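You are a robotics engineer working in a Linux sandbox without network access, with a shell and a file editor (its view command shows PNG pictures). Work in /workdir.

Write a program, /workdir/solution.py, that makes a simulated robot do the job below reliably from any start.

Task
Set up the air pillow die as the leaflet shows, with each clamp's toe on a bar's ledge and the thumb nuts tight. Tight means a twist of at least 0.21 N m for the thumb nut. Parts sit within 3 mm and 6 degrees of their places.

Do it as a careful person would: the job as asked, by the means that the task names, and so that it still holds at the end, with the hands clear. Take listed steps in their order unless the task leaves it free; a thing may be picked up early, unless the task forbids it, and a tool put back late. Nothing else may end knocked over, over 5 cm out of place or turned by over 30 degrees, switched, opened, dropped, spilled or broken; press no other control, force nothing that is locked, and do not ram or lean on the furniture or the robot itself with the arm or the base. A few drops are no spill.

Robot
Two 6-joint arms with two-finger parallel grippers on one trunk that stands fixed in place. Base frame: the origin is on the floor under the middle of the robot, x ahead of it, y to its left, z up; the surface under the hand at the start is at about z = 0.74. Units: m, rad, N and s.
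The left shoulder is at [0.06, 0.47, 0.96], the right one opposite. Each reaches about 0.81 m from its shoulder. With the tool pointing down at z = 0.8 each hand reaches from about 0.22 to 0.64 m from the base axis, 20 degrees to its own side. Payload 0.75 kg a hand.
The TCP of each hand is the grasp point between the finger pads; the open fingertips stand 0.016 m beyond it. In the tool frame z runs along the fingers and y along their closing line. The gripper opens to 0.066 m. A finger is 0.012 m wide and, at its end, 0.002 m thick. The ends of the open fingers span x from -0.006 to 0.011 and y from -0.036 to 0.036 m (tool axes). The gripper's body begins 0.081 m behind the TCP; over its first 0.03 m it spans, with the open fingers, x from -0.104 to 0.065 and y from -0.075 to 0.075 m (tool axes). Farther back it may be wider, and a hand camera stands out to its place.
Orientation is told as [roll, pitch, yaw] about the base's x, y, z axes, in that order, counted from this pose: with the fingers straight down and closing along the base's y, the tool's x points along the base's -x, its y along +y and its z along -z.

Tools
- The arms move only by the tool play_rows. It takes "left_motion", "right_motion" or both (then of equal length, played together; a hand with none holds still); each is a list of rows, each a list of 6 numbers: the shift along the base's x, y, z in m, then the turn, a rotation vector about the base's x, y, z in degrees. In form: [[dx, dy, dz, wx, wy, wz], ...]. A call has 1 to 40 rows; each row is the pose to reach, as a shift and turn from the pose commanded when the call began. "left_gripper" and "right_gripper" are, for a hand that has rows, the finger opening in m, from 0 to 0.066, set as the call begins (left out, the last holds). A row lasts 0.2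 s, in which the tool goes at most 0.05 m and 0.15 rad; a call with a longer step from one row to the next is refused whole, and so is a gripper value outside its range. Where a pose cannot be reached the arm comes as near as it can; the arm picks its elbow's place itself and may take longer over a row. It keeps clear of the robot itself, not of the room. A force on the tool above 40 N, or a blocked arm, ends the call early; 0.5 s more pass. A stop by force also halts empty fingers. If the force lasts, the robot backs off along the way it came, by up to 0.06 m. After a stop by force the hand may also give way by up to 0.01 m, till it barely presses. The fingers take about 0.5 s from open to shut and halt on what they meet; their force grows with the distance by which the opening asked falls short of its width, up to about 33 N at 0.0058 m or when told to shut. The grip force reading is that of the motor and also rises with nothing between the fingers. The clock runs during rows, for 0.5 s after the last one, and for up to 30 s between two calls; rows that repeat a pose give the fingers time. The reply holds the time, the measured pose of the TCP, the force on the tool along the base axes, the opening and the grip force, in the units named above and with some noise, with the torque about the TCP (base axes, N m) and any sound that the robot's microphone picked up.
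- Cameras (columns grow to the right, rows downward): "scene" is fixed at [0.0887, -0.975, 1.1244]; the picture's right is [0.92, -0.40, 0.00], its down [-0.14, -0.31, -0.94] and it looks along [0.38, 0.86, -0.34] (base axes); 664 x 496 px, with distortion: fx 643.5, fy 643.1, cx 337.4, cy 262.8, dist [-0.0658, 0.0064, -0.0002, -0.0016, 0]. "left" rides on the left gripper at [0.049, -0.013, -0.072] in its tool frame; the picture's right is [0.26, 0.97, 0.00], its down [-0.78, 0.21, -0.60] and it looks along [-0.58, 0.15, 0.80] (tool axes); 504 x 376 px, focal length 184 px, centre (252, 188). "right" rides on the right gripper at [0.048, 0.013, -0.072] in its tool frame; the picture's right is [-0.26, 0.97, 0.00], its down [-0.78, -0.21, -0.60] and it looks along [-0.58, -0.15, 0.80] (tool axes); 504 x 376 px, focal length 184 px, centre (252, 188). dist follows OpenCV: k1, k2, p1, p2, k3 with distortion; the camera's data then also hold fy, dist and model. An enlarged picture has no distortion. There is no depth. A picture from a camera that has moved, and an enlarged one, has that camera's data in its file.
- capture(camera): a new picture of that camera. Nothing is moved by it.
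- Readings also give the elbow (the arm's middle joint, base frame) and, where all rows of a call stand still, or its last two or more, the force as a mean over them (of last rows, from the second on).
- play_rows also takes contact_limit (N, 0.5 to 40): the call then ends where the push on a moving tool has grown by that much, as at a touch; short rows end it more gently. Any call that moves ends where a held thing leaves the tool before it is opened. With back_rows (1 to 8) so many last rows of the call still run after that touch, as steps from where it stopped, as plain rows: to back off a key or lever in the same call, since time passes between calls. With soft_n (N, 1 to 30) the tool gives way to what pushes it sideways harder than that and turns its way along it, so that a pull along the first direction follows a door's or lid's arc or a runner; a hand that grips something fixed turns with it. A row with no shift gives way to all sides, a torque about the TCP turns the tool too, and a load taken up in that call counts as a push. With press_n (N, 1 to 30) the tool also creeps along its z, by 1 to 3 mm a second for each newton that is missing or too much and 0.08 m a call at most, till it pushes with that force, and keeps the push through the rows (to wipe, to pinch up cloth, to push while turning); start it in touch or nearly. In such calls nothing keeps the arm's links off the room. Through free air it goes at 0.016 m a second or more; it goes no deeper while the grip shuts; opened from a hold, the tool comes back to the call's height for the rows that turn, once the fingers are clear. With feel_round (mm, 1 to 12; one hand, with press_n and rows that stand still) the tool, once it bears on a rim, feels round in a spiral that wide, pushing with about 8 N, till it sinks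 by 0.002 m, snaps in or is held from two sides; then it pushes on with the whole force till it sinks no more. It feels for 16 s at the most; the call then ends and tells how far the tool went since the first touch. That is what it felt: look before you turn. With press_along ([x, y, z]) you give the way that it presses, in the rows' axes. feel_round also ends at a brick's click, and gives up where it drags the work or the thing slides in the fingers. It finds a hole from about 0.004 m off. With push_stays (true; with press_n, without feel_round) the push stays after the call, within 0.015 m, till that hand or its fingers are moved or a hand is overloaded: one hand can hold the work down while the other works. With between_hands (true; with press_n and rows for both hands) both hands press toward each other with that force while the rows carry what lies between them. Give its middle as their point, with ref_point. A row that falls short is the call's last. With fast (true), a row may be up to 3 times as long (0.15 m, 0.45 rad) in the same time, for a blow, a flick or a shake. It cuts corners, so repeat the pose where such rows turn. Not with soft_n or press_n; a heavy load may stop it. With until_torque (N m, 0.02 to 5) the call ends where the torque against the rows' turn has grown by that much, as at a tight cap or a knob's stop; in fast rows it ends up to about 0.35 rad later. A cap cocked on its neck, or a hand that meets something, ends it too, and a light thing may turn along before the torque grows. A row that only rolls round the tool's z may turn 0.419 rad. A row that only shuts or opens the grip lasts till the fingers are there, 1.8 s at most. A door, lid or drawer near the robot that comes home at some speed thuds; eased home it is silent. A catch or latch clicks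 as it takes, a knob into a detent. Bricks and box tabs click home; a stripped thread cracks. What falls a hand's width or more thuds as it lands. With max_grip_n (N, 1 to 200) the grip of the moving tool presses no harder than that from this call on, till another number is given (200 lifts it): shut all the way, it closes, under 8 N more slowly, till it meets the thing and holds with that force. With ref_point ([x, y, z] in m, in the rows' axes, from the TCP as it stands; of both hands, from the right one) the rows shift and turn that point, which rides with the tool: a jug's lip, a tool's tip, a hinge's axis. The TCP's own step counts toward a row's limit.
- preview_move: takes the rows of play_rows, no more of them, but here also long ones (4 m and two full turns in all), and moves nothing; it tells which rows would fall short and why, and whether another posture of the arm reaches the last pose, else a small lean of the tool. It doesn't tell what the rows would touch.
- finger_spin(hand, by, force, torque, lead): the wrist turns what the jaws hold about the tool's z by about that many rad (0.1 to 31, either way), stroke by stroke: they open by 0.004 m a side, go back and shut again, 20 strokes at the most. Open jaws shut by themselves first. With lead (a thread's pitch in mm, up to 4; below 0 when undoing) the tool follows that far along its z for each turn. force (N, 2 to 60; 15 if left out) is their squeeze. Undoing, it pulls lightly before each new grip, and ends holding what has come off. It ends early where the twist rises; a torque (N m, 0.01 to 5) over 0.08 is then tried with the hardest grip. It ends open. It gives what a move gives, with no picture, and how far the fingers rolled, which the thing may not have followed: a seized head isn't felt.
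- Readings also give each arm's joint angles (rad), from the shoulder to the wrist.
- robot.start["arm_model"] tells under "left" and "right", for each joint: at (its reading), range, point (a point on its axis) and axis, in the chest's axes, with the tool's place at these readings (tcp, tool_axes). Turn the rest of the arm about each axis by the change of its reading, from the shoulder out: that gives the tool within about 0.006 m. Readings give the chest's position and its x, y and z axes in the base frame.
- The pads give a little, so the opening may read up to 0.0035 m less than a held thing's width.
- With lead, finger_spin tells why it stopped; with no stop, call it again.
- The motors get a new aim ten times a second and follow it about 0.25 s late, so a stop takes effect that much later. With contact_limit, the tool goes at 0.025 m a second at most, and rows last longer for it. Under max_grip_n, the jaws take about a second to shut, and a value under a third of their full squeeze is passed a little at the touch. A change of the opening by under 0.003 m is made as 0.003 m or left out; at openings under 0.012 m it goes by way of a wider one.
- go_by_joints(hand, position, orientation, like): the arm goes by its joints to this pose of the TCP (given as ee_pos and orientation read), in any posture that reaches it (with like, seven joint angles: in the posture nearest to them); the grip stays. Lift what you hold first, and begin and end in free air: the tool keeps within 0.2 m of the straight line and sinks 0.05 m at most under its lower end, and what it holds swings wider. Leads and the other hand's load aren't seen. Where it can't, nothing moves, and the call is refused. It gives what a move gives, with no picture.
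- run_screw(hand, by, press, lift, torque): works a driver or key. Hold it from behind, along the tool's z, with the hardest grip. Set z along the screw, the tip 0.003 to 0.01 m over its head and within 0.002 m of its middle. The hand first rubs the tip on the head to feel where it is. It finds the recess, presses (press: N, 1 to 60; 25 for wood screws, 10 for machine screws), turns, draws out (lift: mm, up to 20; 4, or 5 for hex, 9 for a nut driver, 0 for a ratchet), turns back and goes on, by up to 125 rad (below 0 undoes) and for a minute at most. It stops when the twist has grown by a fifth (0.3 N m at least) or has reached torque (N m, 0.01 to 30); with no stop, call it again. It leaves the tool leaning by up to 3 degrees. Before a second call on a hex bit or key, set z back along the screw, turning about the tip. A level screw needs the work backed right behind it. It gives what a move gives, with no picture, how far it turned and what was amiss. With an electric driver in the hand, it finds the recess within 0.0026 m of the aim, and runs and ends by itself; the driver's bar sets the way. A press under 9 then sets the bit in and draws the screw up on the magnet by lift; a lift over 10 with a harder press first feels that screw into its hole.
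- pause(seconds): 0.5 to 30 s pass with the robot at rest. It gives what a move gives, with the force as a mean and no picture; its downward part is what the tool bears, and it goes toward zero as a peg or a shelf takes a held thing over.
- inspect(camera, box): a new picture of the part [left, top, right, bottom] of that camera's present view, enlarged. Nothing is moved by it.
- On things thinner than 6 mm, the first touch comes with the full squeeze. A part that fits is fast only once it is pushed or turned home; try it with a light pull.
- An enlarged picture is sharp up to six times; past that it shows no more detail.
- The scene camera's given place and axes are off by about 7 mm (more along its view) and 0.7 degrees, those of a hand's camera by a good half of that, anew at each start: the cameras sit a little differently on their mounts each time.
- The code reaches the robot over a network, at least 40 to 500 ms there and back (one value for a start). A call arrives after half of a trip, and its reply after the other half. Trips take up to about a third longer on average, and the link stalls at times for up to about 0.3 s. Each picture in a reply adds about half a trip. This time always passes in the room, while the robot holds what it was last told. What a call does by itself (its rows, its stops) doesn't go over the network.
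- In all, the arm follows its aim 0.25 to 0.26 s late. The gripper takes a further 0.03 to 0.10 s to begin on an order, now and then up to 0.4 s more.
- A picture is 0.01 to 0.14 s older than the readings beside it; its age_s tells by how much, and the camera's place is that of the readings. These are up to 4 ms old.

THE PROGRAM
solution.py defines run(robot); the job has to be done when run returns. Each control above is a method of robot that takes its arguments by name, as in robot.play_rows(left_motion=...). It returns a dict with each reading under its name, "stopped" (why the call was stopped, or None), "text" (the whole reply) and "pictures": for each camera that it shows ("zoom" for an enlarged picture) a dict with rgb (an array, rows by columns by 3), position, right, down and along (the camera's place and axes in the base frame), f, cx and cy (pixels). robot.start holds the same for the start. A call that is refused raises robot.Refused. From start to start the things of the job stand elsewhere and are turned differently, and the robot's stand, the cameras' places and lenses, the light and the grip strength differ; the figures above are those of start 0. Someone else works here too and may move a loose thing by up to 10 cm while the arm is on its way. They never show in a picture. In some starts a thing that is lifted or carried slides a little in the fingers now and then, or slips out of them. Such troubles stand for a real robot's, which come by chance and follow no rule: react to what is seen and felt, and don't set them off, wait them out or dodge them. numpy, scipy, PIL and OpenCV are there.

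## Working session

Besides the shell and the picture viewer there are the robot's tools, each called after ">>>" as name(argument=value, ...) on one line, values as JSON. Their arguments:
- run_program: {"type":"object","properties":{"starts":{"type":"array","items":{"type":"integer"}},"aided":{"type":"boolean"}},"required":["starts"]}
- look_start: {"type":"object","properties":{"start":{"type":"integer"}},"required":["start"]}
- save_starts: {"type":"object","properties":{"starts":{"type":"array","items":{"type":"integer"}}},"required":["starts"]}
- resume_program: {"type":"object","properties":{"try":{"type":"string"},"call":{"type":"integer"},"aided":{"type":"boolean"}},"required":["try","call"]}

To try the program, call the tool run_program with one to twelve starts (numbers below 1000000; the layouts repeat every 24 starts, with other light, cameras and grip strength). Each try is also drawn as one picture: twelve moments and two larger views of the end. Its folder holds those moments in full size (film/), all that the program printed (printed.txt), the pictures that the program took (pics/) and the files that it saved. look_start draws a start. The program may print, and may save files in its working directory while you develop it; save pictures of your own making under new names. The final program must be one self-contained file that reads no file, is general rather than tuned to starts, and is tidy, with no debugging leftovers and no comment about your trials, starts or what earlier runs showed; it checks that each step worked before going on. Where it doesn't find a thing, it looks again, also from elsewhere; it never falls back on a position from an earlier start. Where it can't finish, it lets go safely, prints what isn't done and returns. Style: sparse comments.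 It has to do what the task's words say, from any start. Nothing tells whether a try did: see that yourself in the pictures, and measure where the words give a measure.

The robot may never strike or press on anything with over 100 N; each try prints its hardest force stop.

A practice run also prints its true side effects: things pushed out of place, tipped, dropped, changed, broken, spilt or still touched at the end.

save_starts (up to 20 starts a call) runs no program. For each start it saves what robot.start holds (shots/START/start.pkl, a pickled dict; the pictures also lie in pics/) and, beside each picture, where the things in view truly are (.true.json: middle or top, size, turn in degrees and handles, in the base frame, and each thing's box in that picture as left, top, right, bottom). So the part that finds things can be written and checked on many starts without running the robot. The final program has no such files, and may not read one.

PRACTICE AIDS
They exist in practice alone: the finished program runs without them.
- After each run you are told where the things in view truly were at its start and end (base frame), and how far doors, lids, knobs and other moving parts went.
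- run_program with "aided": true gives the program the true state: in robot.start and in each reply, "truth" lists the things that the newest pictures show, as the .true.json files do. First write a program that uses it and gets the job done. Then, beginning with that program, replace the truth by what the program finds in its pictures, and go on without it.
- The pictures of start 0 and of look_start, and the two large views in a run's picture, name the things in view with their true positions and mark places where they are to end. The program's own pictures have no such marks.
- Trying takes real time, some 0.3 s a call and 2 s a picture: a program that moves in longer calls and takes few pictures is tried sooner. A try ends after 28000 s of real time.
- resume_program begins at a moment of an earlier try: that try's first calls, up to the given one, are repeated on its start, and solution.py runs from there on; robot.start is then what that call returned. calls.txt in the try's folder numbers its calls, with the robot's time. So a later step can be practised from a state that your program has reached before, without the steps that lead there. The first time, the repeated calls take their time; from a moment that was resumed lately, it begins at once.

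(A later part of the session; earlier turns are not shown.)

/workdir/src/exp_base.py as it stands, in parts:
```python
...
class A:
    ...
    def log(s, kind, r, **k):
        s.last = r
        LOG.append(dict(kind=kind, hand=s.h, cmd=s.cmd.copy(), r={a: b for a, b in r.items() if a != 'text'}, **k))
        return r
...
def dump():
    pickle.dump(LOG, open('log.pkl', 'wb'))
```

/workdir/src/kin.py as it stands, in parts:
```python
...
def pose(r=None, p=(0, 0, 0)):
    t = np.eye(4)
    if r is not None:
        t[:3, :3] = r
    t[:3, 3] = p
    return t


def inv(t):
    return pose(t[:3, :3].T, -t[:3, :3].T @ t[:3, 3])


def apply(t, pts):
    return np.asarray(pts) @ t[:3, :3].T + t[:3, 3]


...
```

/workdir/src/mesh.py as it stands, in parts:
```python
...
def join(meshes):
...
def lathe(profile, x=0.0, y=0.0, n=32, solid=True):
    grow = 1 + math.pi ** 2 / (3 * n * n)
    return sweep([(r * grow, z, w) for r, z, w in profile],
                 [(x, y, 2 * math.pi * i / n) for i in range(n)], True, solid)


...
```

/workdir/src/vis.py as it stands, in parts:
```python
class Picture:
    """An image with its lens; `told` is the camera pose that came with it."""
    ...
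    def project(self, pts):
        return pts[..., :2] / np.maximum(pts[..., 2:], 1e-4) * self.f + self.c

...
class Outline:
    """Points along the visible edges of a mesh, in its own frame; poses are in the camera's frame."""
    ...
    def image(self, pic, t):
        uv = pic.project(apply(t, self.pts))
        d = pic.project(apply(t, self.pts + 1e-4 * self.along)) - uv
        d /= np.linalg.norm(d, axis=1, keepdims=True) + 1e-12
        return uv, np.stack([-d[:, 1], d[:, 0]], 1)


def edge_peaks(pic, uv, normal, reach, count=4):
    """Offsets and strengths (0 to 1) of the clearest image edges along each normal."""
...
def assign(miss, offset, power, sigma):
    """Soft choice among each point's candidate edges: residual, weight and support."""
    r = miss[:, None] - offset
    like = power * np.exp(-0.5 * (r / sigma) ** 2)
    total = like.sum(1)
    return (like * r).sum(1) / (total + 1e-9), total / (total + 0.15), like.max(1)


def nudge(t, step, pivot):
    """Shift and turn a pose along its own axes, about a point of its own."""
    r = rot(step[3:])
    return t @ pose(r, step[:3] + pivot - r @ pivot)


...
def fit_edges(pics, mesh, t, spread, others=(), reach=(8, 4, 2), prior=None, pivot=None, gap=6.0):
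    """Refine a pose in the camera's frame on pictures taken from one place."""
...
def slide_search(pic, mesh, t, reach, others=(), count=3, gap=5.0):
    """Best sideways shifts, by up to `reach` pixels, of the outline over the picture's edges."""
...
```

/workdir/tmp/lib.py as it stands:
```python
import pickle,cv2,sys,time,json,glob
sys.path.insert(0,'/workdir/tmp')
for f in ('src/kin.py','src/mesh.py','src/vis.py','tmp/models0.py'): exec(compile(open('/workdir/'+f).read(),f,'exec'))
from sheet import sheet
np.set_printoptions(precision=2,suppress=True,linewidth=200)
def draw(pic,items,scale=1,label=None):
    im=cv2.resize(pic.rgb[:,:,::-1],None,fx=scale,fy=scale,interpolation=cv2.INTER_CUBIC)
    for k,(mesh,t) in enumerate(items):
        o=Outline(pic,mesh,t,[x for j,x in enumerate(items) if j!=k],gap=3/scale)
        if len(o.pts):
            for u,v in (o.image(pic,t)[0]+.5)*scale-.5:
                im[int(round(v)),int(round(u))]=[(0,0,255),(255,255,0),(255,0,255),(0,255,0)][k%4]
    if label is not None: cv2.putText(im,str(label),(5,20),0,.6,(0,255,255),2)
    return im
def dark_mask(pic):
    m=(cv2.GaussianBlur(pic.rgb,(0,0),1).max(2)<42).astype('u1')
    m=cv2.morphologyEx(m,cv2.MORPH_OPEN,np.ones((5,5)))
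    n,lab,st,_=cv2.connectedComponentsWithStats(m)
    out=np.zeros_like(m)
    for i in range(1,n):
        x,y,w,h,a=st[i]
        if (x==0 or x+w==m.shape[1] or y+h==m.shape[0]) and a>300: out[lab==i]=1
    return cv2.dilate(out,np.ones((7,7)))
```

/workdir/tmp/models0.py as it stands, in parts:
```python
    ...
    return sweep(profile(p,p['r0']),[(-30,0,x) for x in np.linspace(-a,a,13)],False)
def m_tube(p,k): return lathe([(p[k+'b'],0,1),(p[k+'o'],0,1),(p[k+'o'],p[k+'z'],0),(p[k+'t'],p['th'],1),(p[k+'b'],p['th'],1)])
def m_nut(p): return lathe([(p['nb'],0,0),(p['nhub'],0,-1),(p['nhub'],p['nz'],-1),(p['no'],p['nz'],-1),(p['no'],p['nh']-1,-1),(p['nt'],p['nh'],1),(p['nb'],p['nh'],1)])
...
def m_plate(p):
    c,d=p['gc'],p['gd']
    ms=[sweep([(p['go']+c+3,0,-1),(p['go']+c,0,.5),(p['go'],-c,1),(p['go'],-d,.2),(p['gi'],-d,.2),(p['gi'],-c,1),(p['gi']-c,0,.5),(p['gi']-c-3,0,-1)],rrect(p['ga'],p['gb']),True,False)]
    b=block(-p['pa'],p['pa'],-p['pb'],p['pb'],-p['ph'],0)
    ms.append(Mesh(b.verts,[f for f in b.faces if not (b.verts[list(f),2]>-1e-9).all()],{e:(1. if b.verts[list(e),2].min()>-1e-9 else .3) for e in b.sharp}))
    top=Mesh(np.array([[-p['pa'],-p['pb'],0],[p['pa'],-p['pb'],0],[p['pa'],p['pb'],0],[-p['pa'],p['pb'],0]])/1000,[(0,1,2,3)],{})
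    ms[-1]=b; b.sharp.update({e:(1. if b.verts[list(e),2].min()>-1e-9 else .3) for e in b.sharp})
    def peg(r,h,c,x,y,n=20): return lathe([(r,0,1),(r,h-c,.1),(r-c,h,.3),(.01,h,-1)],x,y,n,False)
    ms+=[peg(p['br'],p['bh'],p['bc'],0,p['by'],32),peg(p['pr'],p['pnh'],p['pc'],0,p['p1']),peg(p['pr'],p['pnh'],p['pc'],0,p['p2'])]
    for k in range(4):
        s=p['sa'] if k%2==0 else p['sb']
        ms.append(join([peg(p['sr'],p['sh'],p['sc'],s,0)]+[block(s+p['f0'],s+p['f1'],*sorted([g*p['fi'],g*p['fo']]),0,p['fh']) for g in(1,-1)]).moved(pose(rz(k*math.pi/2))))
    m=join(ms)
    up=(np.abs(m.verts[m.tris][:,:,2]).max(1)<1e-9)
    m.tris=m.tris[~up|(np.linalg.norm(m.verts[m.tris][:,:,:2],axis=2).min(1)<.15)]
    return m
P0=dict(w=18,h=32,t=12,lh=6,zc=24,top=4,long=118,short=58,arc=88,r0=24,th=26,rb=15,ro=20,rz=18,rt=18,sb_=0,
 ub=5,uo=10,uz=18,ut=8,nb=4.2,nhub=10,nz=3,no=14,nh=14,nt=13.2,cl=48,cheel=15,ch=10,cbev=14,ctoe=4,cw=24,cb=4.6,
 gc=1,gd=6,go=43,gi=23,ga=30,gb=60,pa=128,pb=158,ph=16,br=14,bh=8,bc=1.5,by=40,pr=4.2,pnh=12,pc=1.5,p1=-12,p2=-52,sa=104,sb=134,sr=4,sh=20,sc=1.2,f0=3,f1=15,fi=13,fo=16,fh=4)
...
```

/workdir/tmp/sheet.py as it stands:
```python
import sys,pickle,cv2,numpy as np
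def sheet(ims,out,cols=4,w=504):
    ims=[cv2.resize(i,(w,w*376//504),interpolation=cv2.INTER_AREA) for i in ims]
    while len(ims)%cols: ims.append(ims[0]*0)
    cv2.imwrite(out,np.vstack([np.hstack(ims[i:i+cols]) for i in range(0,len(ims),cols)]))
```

View /workdir/tmp/a.png

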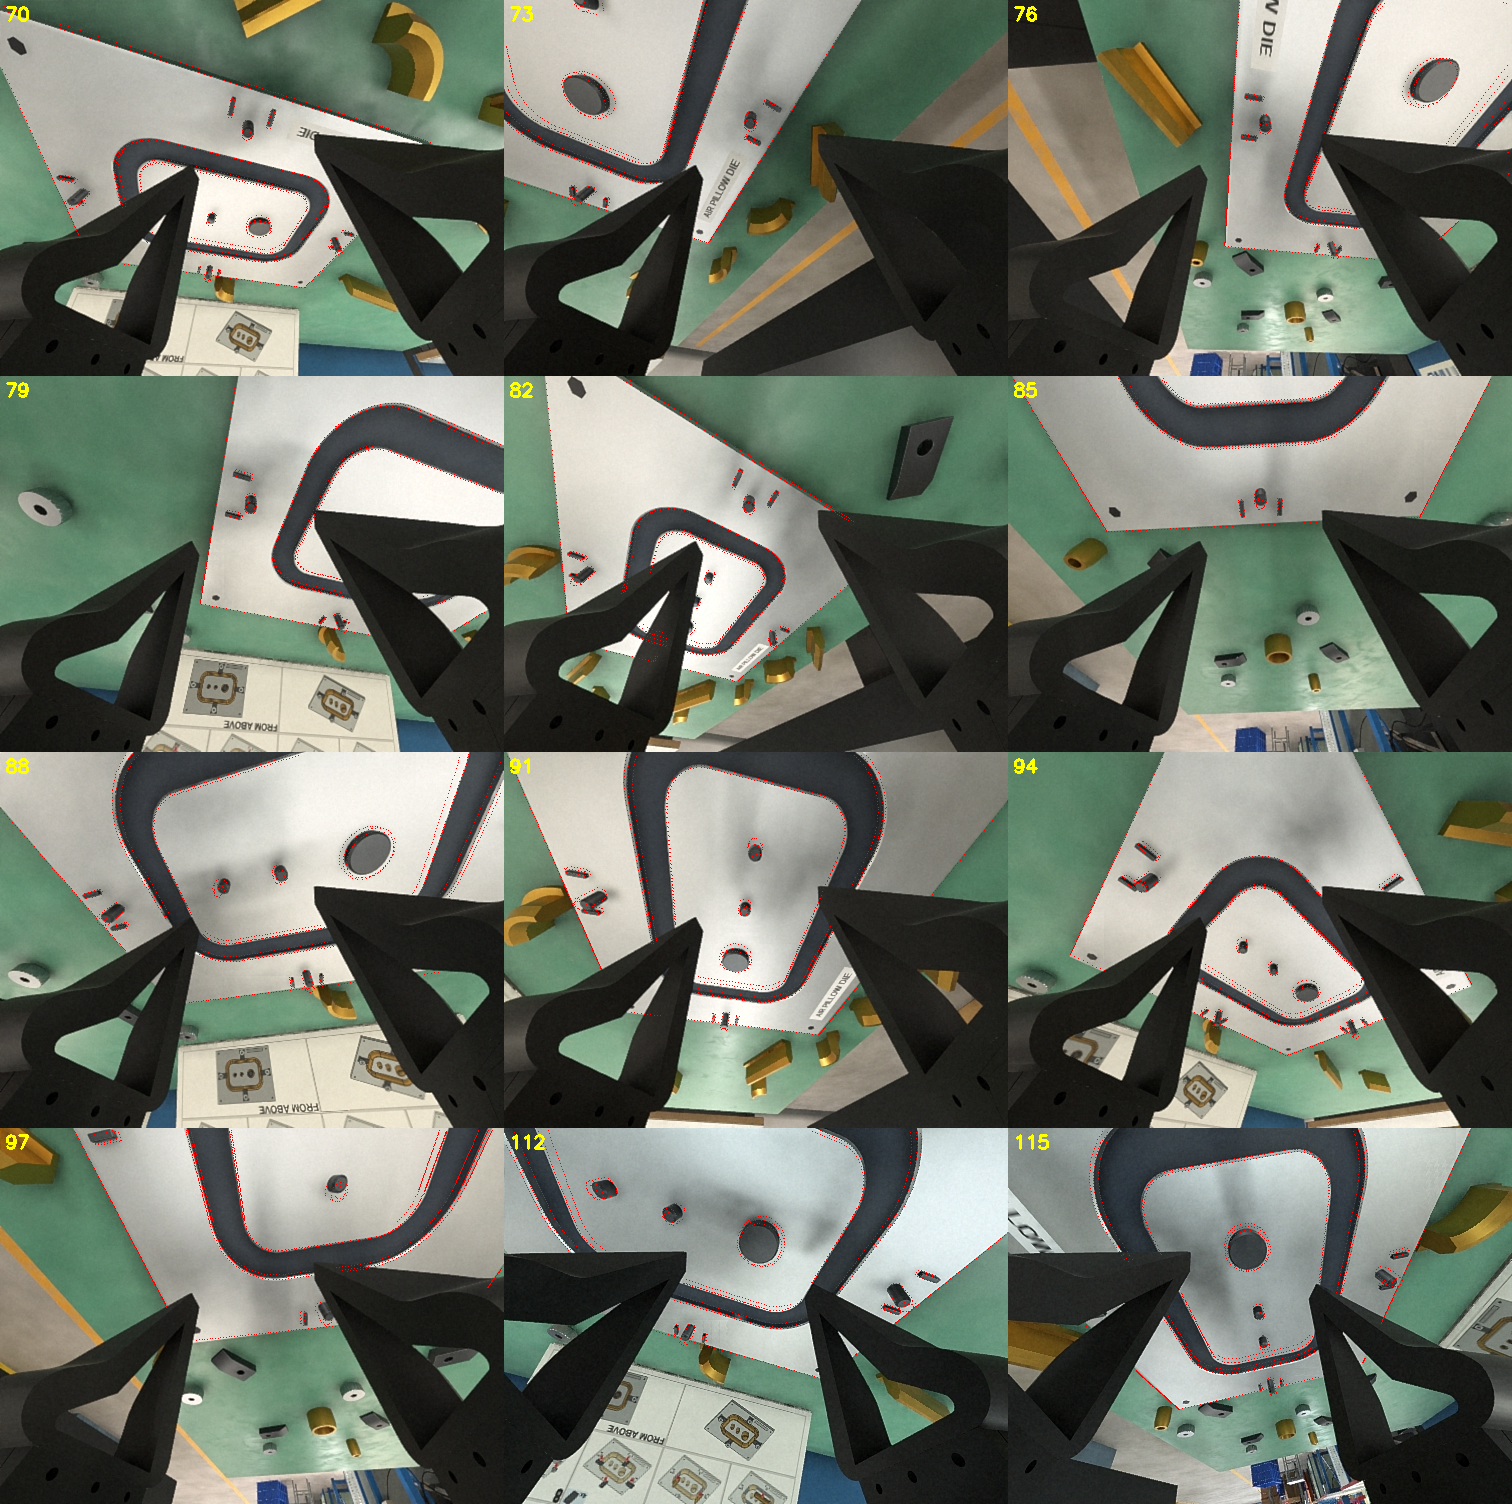

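```bash
cd /workdir; cat > tmp/ba.py <<'E'
def bundle(fn,p,keys,pics,ts,reaches,psig=3.,extra=(),spread=[.02]*3+[.1]*3,verbose=True,others=None,fnp=False):
    p=dict(p); ts=list(ts)
    for r in reaches:
        p0=dict(p)
        m=fn(p); dv=[]
        for k in keys:
            q=dict(p); q[k]+=.01; dv.append((fn(q).verts-m.verts)/.01)
        dv=np.array(dv)
        sets=[]
        for i,(pic,t) in enumerate(zip(pics,ts)):
            o=Outline(pic,m,t,others[i] if others else (),gap=4)
            uv,n=o.image(pic,t)
            z=np.median(apply(t,o.pts)[:,2])
            rr=max(2,r*1e-3*pic.f/z)
            e=m.edges[o.edge]
            sets.append((o,uv,n,*edge_peaks(pic,uv,n,rr),rr,dv[:,e[:,0]]*(1-o.frac)+dv[:,e[:,1]]*o.frac))
        x=np.zeros(len(keys))
        for s in (.5,.5,.4,.4,.3,.3,.25,.25):
            H=np.eye(len(keys))/psig**2; g=x/psig**2; blocks=[]; sc=[]
            for pic,t,(o,uv,n,off,pw,rr,d) in zip(pics,ts,sets):
                sg=max(.7,s*rr)
                pts=o.pts+np.tensordot(x,d,1); cam=apply(t,pts)
                res,w,like=assign(((pic.project(cam)-uv)*n).sum(1),off,pw,sg)
                z=cam[:,2:]; gg=np.c_[n,-(n*cam[:,:2]).sum(1,keepdims=True)/z]*pic.f/z@t[:3,:3]
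                J=np.c_[gg,np.cross(pts-m.centre,gg)]; S=(d*gg).sum(2).T
                w=w*o.weight/(2.5*sg**2)
                A=J.T@(J*w[:,None])+np.diag(1/np.array(spread)**2); B=J.T@(S*w[:,None]); b=J.T@(w*res)
                Ai=np.linalg.inv(A)
                H=H+S.T@(S*w[:,None])-B.T@Ai@B; g=g+S.T@(w*res)-B.T@Ai@b
                blocks.append((Ai,B,b)); sc.append((like*o.weight).sum()/o.weight.sum())
            dx=-np.linalg.solve(H,g); x+=dx
            ts=[nudge(t,-Ai@(b+B@dx),m.centre) for t,(Ai,B,b) in zip(ts,blocks)]
        for k,v in zip(keys,x): p[k]+=v
        if verbose: print(r,'%.3f'%np.mean(sc),' '.join('%s=%.2f'%(k,p[k]) for k in keys))
    print('sd',' '.join('%s=%.2f'%(k,v) for k,v in zip(keys,np.sqrt(np.diag(np.linalg.inv(H))))))
    return p,ts,sc
E
cat > tmp/t.py <<'E'
exec(open('tmp/lib.py').read()); exec(open('tmp/ba.py').read())
L=pickle.load(open('runs/007_start0/log.pkl','rb'))
P=[e for e in L if e['kind']=='pic']
init=pickle.load(open('tmp/plate_init.pkl','rb'))
pics=[];ts=[]
for i,t in init.items():
    for j in (0,2,1):
        pic=Picture(P[i+j]['pic']); pic.hidden=dark_mask(pic) if j!=1 else pic.hidden
        pics.append(pic); ts.append(t)
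keys='go gi ga gb pb br bh by p1 p2 sa sb sh pnh f0 f1 fi fo'.split()
sel=[k for k in range(len(pics)) if k%3!=2]
p,tt,sc=bundle(m_plate,P0,keys,[pics[k] for k in sel],[ts[k] for k in sel],[5,4,3,3,2,2,1.5])
for k,t in zip(sel,tt):
    ts[k]=t
    if k%3==1: ts[k+1]=t
pickle.dump((p,ts),open('tmp/plate_ba.pkl','wb'))
m=m_plate(p)
print(np.array(sc))
sheet([draw(pics[k],[(m,ts[k])],1,k) for k in range(2,len(pics),3)][:12],'tmp/a.png',3)
E
python3 tmp/t.py
```

```text
5 0.829 go=42.99 gi=23.62 ga=30.96 gb=61.88 pb=158.70 br=12.33 bh=6.81 by=41.05 p1=-12.17 p2=-51.21 sa=104.20 sb=134.96 sh=16.58 pnh=8.57 f0=3.99 f1=16.43 fi=14.16 fo=15.37
4 0.838 go=43.06 gi=23.62 ga=30.94 gb=61.87 pb=158.70 br=12.25 bh=7.08 by=41.02 p1=-12.25 p2=-51.26 sa=104.30 sb=135.09 sh=16.21 pnh=8.65 f0=4.07 f1=16.18 fi=13.60 fo=15.53
3 0.825 go=43.12 gi=23.61 ga=30.90 gb=61.80 pb=158.73 br=12.21 bh=7.19 by=40.98 p1=-12.31 p2=-51.18 sa=104.35 sb=135.08 sh=16.16 pnh=8.83 f0=4.23 f1=16.08 fi=13.05 fo=15.73
3 0.828 go=43.14 gi=23.63 ga=30.88 gb=61.79 pb=158.73 br=12.22 bh=7.15 by=40.98 p1=-12.29 p2=-51.15 sa=104.36 sb=135.10 sh=16.12 pnh=8.83 f0=4.19 f1=16.07 fi=13.05 fo=15.73
2 0.792 go=43.18 gi=23.62 ga=30.90 gb=61.79 pb=158.74 br=12.24 bh=7.08 by=40.96 p1=-12.29 p2=-51.19 sa=104.40 sb=135.10 sh=16.02 pnh=8.89 f0=4.30 f1=16.08 fi=13.03 fo=15.77
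2 0.791 go=43.20 gi=23.62 ga=30.89 gb=61.78 pb=158.73 br=12.23 bh=7.11 by=40.97 p1=-12.32 p2=-51.15 sa=104.37 sb=135.11 sh=16.02 pnh=8.92 f0=4.30 f1=16.09 fi=13.04 fo=15.77
1.5 0.777 go=43.19 gi=23.61 ga=30.91 gb=61.79 pb=158.73 br=12.25 bh=7.05 by=40.96 p1=-12.33 p2=-51.20 sa=104.38 sb=135.12 sh=16.00 pnh=8.92 f0=4.29 f1=16.09 fi=13.03 fo=15.77
sd go=0.07 gi=0.07 ga=0.06 gb=0.07 pb=0.06 br=0.04 bh=0.12 by=0.06 p1=0.08 p2=0.08 sa=0.07 sb=0.07 sh=0.12 pnh=0.13 f0=0.08 f1=0.09 fi=0.03 fo=0.04
[0.75 0.83 0.7  0.89 0.74 0.8  0.72 0.8  0.67 0.82 0.8  0.83 0.69 0.73 0.74 0.75 0.72 0.87 0.72 0.79 0.76 0.76 0.77 0.75 0.72 0.84 0.87 0.91]
```

View /workdir/tmp/a.png

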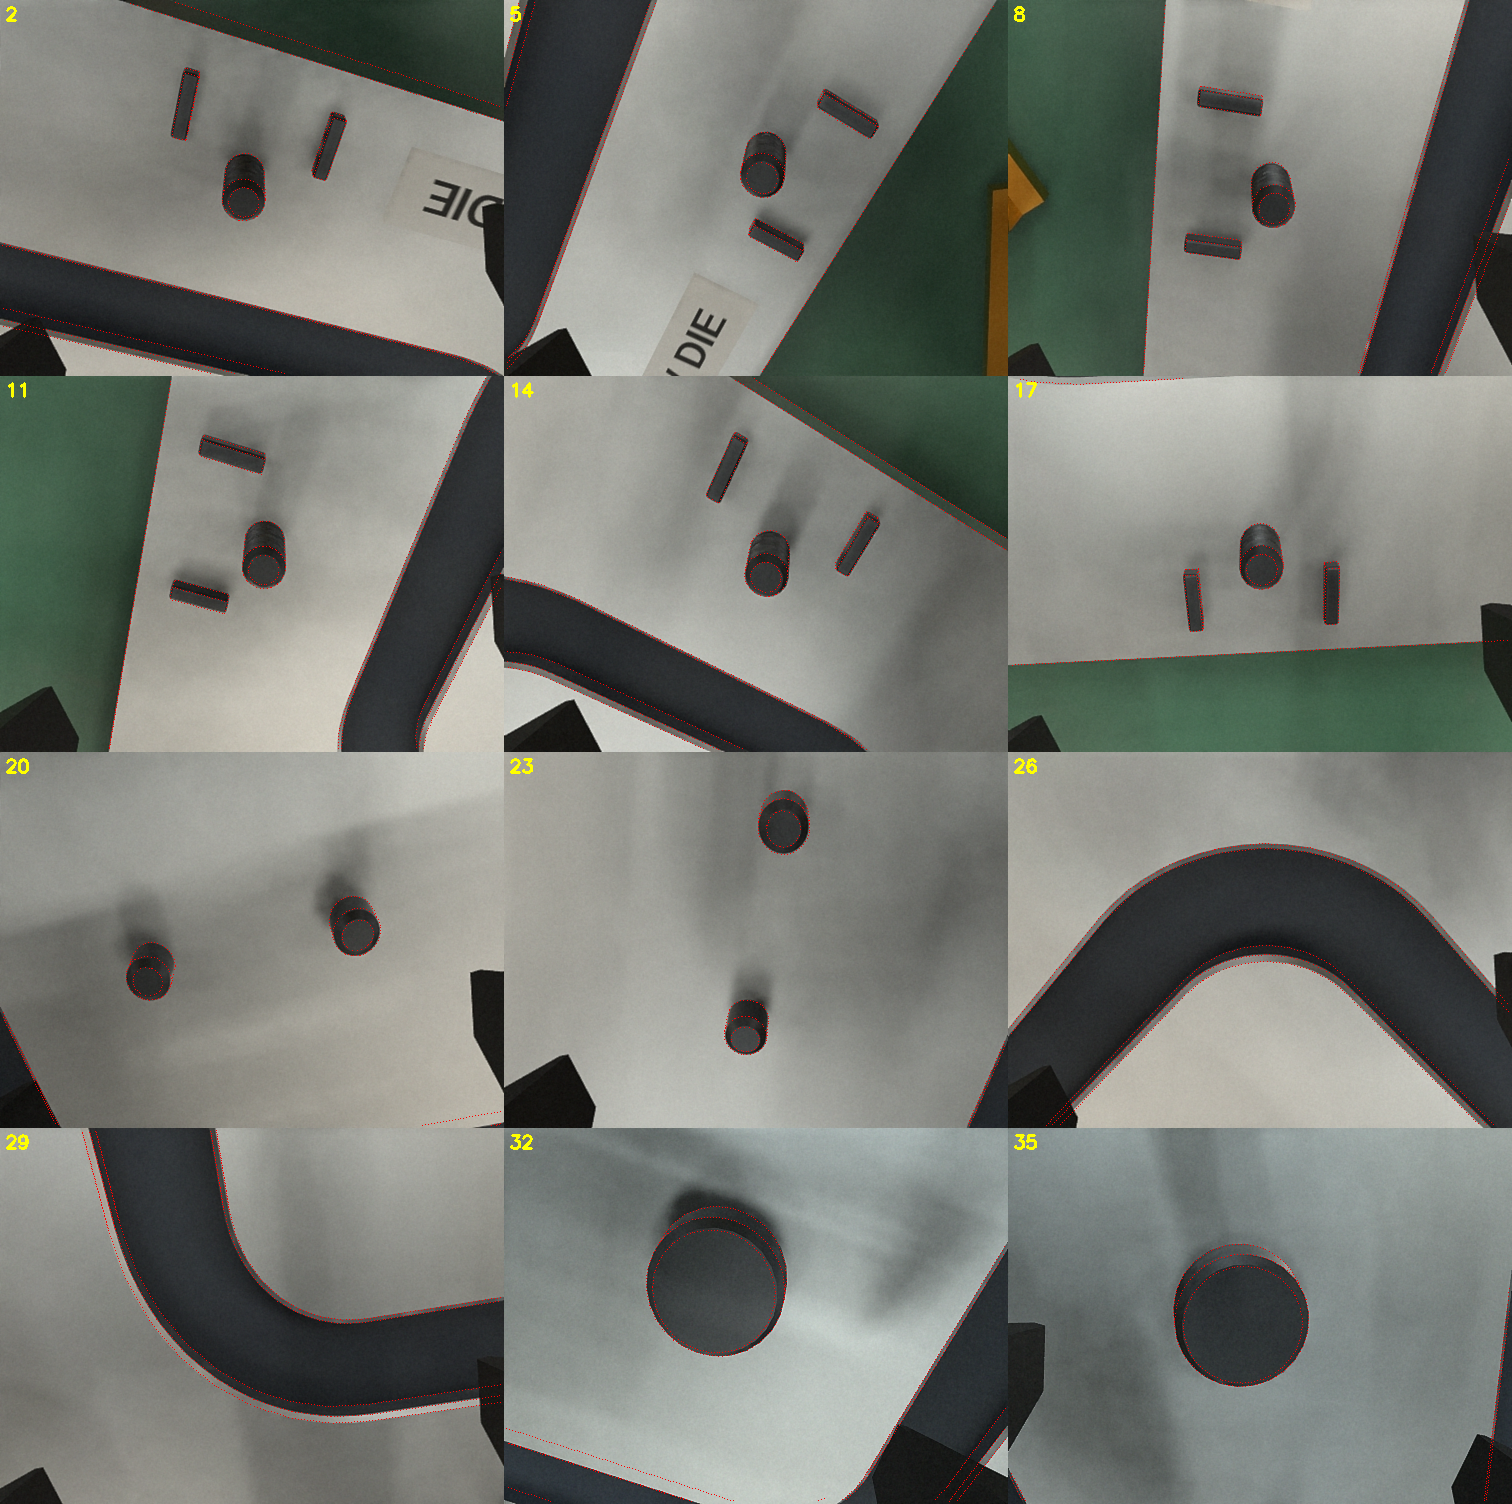

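```bash
cd /workdir; python3 - <<'E'
s=open('tmp/models0.py').read()
s=s.replace("(p['go']+c+3,0,-1)","(p['go']+c+10,0,-1)").replace("(p['gi']-c-3,0,-1)","(p['gi']-c-10,0,-1)").replace("(p['go'],-d,.2),(p['gi'],-d,.2)","(p['go'],-d,-1),(p['gi'],-d,-1)").replace("(p['go'],-c,1)","(p['go'],-p['gz'],1)").replace("(p['gi'],-c,1)","(p['gi'],-p['gz'],1)").replace("gc=1,","gc=1,gz=1,")
s=s.replace("def m_tube(p,k): return lathe([(p[k+'b'],0,1),","def m_tube(p,k): return lathe([(p[k+'l'],p[k+'s'],.5),(p[k+'l'],0,1),").replace("(p[k+'b'],p['th'],1)])","(p[k+'b'],p['th'],1),(p[k+'b'],p[k+'s2'],0)])").replace("sb_=0,","rl=13,rs=8,rs2=9,ul=4.8,us=8,us2=9,")
open('tmp/models0.py','w').write(s)
E
cat > tmp/t.py <<'E'
exec(open('tmp/lib.py').read()); exec(open('tmp/ba.py').read())
L=pickle.load(open('runs/007_start0/log.pkl','rb'))
P=[e for e in L if e['kind']=='pic']
init=pickle.load(open('tmp/plate_init.pkl','rb'))
p,ts=pickle.load(open('tmp/plate_ba.pkl','rb'))
p={**P0,**{k:v/1.024 for k,v in p.items() if k in 'go gi ga gb pa pb br bh by p1 p2 sa sb sh pnh f0 f1 fi fo'.split()}}
ts=[pose(t[:3,:3],t[:3,3]/1.024) for t in ts]
pics=[]
for i,t in init.items():
    for j in (0,2,1):
        pic=Picture(P[i+j]['pic']); pic.hidden=dark_mask(pic) if j!=1 else pic.hidden
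        pics.append(pic)
m=m_plate(p)
def load(f):
    d=json.load(open(f+'.json')); d['rgb']=cv2.imread(f+'.png')[:,:,::-1]; return Picture(d)
pic=load('runs/002_start0/pics/007_zoom')
s,t=slide_search(pic,m,inv(pic.told)@pose(None,[.47,-.06,.756]),80)[0]
f=fit_edges([pic],m,t,[.02]*3+[.05]*3,reach=(16,12,8,4,2)); print(f.score,(pic.told@f.t))
for k in (7,8,9):
    pics.append(load('runs/002_start0/pics/%03d_zoom'%k)); ts.append(f.t)
keys='go gi gc gz ga gb pb ph br bh bc by p1 p2 sa sb sh sr sc pr pc pnh f0 f1 fi fo fh'.split()
p,ts,sc=bundle(m_plate,p,keys,pics,ts,[2,1.5,1,1,.7,.7,.5,.5])
pickle.dump((p,ts),open('tmp/plate_ba2.pkl','wb'))
m=m_plate(p)
sheet([draw(pics[k],[(m,ts[k])],1,k) for k in (2,26,29,42,43,44)],'tmp/a.png',3,640)
E
python3 tmp/t.py
```

```text
0.8468070446004153 [[ 1.    0.01 -0.01  0.47]
 [-0.01  1.    0.   -0.08]
 [ 0.01 -0.    1.    0.76]
 [ 0.    0.    0.    1.  ]]
2 0.843 go=42.46 gi=22.98 gc=0.20 gz=0.88 ga=29.98 gb=60.24 pb=155.04 ph=15.85 br=11.75 bh=7.06 bc=0.79 by=39.87 p1=-12.14 p2=-50.05 sa=101.86 sb=131.90 sh=15.77 sr=3.75 sc=0.64 pr=3.82 pc=0.83 pnh=8.86 f0=4.19 f1=15.81 fi=12.79 fo=15.43 fh=3.81
1.5 0.820 go=42.52 gi=22.86 gc=-0.04 gz=0.89 ga=29.96 gb=60.26 pb=155.00 ph=15.82 br=11.78 bh=7.24 bc=0.86 by=39.87 p1=-12.25 p2=-50.13 sa=101.84 sb=131.84 sh=15.92 sr=3.79 sc=0.73 pr=3.81 pc=0.92 pnh=9.16 f0=4.16 f1=15.84 fi=12.79 fo=15.47 fh=3.84
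1 0.808 go=42.59 gi=22.67 gc=-0.20 gz=1.02 ga=30.03 gb=60.35 pb=155.04 ph=15.85 br=11.84 bh=7.24 bc=1.00 by=39.92 p1=-12.39 p2=-50.26 sa=101.88 sb=131.93 sh=15.96 sr=3.83 sc=0.87 pr=3.84 pc=1.03 pnh=9.20 f0=4.14 f1=15.81 fi=12.80 fo=15.48 fh=3.88
1 0.811 go=42.64 gi=22.63 gc=-0.26 gz=1.07 ga=30.03 gb=60.33 pb=155.02 ph=15.85 br=11.85 bh=7.23 bc=1.01 by=39.90 p1=-12.40 p2=-50.28 sa=101.89 sb=131.94 sh=15.96 sr=3.83 sc=0.89 pr=3.84 pc=1.02 pnh=9.20 f0=4.13 f1=15.78 fi=12.81 fo=15.49 fh=3.88
0.7 0.798 go=42.66 gi=22.60 gc=-0.31 gz=1.08 ga=30.02 gb=60.34 pb=154.99 ph=15.87 br=11.88 bh=7.20 bc=1.06 by=39.94 p1=-12.35 p2=-50.23 sa=101.91 sb=131.93 sh=15.96 sr=3.85 sc=0.93 pr=3.85 pc=1.05 pnh=9.19 f0=4.11 f1=15.82 fi=12.82 fo=15.50 fh=3.91
0.7 0.798 go=42.73 gi=22.54 gc=-0.39 gz=1.12 ga=30.00 gb=60.35 pb=154.98 ph=15.87 br=11.87 bh=7.21 bc=1.05 by=39.94 p1=-12.34 p2=-50.24 sa=101.88 sb=131.92 sh=15.92 sr=3.85 sc=0.92 pr=3.85 pc=1.06 pnh=9.20 f0=4.12 f1=15.82 fi=12.82 fo=15.52 fh=3.88
0.5 0.790 go=42.73 gi=22.41 gc=-0.47 gz=1.14 ga=30.01 gb=60.42 pb=154.97 ph=15.88 br=11.90 bh=7.19 bc=1.10 by=39.96 p1=-12.30 p2=-50.24 sa=101.87 sb=131.92 sh=15.91 sr=3.86 sc=0.95 pr=3.87 pc=1.07 pnh=9.17 f0=4.12 f1=15.86 fi=12.82 fo=15.54 fh=3.87
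0.5 0.790 go=42.77 gi=22.37 gc=-0.51 gz=1.17 ga=30.00 gb=60.40 pb=154.96 ph=15.89 br=11.90 bh=7.18 bc=1.10 by=39.95 p1=-12.33 p2=-50.24 sa=101.89 sb=131.91 sh=15.92 sr=3.87 sc=0.95 pr=3.87 pc=1.08 pnh=9.17 f0=4.12 f1=15.88 fi=12.82 fo=15.56 fh=3.84
sd go=0.07 gi=0.07 gc=0.03 gz=0.03 ga=0.06 gb=0.06 pb=0.05 ph=0.03 br=0.02 bh=0.05 bc=0.03 by=0.05 p1=0.06 p2=0.06 sa=0.03 sb=0.05 sh=0.05 sr=0.01 sc=0.03 pr=0.02 pc=0.04 pnh=0.07 f0=0.03 f1=0.03 fi=0.01 fo=0.01 fh=0.03
```

View /workdir/tmp/a.png

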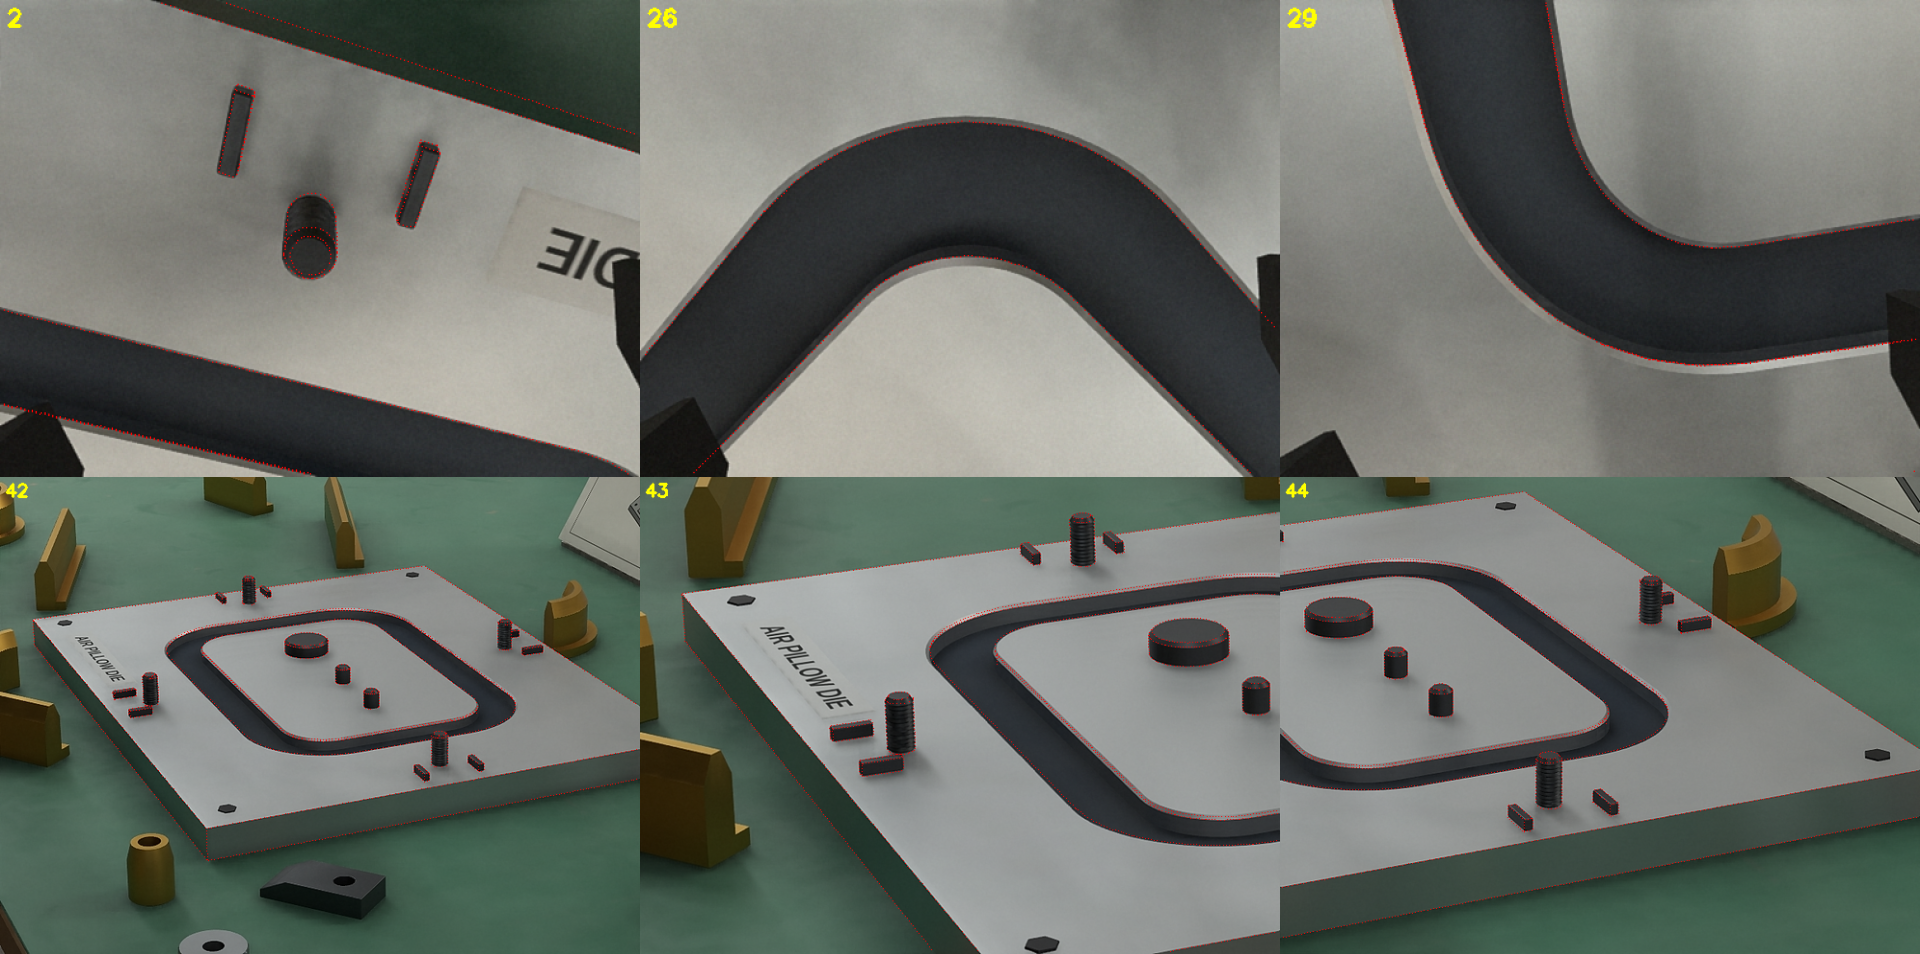

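```bash
cd /workdir; sed -i "s/(p\['go'\]+c,0,.5)/(p['go']+c,0,0)/; s/(p\['gi'\]-c,0,.5)/(p['gi']-c,0,0)/" tmp/models0.py
cat > tmp/t.py <<'E'
exec(open('tmp/lib.py').read()); exec(open('tmp/ba.py').read())
L=pickle.load(open('runs/007_start0/log.pkl','rb'))
P=[e for e in L if e['kind']=='pic']
init=pickle.load(open('tmp/plate_init.pkl','rb'))
p,ts=pickle.load(open('tmp/plate_ba2.pkl','rb'))
p.update(gc=1,gz=1,go=42.7,gi=23.3,ga=30,gb=60)
pics=[]
for i,t in init.items():
    for j in (0,2,1):
        pic=Picture(P[i+j]['pic']); pic.hidden=dark_mask(pic) if j!=1 else pic.hidden
        pics.append(pic)
def load(f):
    d=json.load(open(f+'.json')); d['rgb']=cv2.imread(f+'.png')[:,:,::-1]; return Picture(d)
for k in (7,8,9):
    pics.append(load('runs/002_start0/pics/%03d_zoom'%k))
keys='go gi gc gz ga gb pb ph br bh bc by p1 p2 sa sb sh sr sc pr pc pnh f0 f1 fi fo fh'.split()
for g in (1,1.6):
    for pic in pics: pic.tone=cv2.GaussianBlur((pic.rgb.astype('f4')/128)**g*128/g*1.3,(0,0),.6)
    q,tt,sc=bundle(m_plate,p,keys,pics,ts,[1,1,.7,.5])
    if g==1: pickle.dump((q,tt),open('tmp/plate_ba3.pkl','wb')); m=m_plate(q); sheet([draw(pics[k],[(m,tt[k])],2,k) for k in (26,29,43,44)],'tmp/a.png',2,900)
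E
python3 tmp/t.py
```

```text
1 0.845 go=42.47 gi=22.98 gc=0.76 gz=1.13 ga=30.12 gb=60.27 pb=154.99 ph=15.96 br=11.91 bh=6.95 bc=1.11 by=39.91 p1=-12.22 p2=-49.99 sa=101.94 sb=131.88 sh=15.82 sr=3.86 sc=0.94 pr=3.90 pc=1.11 pnh=8.91 f0=4.14 f1=15.83 fi=12.75 fo=15.49 fh=3.75
1 0.854 go=42.48 gi=22.92 gc=0.67 gz=1.19 ga=30.11 gb=60.30 pb=155.01 ph=15.96 br=11.91 bh=6.95 bc=1.10 by=39.88 p1=-12.21 p2=-49.97 sa=101.96 sb=131.91 sh=15.81 sr=3.86 sc=0.93 pr=3.89 pc=1.11 pnh=8.91 f0=4.13 f1=15.82 fi=12.74 fo=15.48 fh=3.74
0.7 0.839 go=42.56 gi=22.99 gc=0.67 gz=1.20 ga=30.05 gb=60.25 pb=154.98 ph=15.97 br=11.91 bh=6.96 bc=1.14 by=39.88 p1=-12.20 p2=-49.95 sa=101.96 sb=131.87 sh=15.81 sr=3.87 sc=0.96 pr=3.90 pc=1.12 pnh=8.94 f0=4.13 f1=15.86 fi=12.74 fo=15.50 fh=3.76
0.5 0.830 go=42.64 gi=23.05 gc=0.66 gz=1.20 ga=29.99 gb=60.20 pb=154.98 ph=15.97 br=11.91 bh=6.97 bc=1.16 by=39.86 p1=-12.20 p2=-49.97 sa=101.95 sb=131.86 sh=15.78 sr=3.89 sc=0.99 pr=3.91 pc=1.13 pnh=8.95 f0=4.12 f1=15.89 fi=12.73 fo=15.50 fh=3.76
sd go=0.06 gi=0.06 gc=0.03 gz=0.02 ga=0.05 gb=0.06 pb=0.05 ph=0.03 br=0.02 bh=0.05 bc=0.03 by=0.05 p1=0.06 p2=0.06 sa=0.03 sb=0.05 sh=0.06 sr=0.01 sc=0.03 pr=0.02 pc=0.04 pnh=0.07 f0=0.03 f1=0.03 fi=0.01 fo=0.01 fh=0.03
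1 0.830 go=42.61 gi=22.90 gc=0.65 gz=1.13 ga=30.11 gb=60.25 pb=154.99 ph=15.96 br=11.91 bh=7.00 bc=1.10 by=39.84 p1=-12.28 p2=-50.04 sa=101.94 sb=131.89 sh=15.83 sr=3.87 sc=0.94 pr=3.92 pc=1.12 pnh=8.95 f0=4.13 f1=15.86 fi=12.73 fo=15.52 fh=3.76
1 0.840 go=42.66 gi=22.85 gc=0.55 gz=1.21 ga=30.10 gb=60.25 pb=155.01 ph=15.96 br=11.91 bh=6.99 bc=1.09 by=39.80 p1=-12.28 p2=-50.01 sa=101.95 sb=131.92 sh=15.79 sr=3.87 sc=0.91 pr=3.92 pc=1.13 pnh=8.96 f0=4.13 f1=15.85 fi=12.72 fo=15.51 fh=3.76
0.7 0.828 go=42.77 gi=22.88 gc=0.45 gz=1.26 ga=30.06 gb=60.20 pb=155.01 ph=15.97 br=11.91 bh=7.04 bc=1.14 by=39.76 p1=-12.28 p2=-49.98 sa=101.93 sb=131.93 sh=15.82 sr=3.89 sc=0.98 pr=3.92 pc=1.13 pnh=9.01 f0=4.12 f1=15.87 fi=12.73 fo=15.55 fh=3.78
0.5 0.820 go=42.79 gi=22.85 gc=0.41 gz=1.29 ga=30.06 gb=60.24 pb=155.02 ph=15.97 br=11.90 bh=7.05 bc=1.15 by=39.75 p1=-12.27 p2=-50.02 sa=101.90 sb=131.93 sh=15.77 sr=3.90 sc=0.99 pr=3.92 pc=1.13 pnh=9.01 f0=4.14 f1=15.91 fi=12.73 fo=15.58 fh=3.77
sd go=0.06 gi=0.06 gc=0.02 gz=0.02 ga=0.05 gb=0.06 pb=0.05 ph=0.03 br=0.02 bh=0.05 bc=0.03 by=0.05 p1=0.06 p2=0.06 sa=0.03 sb=0.05 sh=0.06 sr=0.01 sc=0.04 pr=0.02 pc=0.04 pnh=0.07 f0=0.03 f1=0.03 fi=0.01 fo=0.01 fh=0.03
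```

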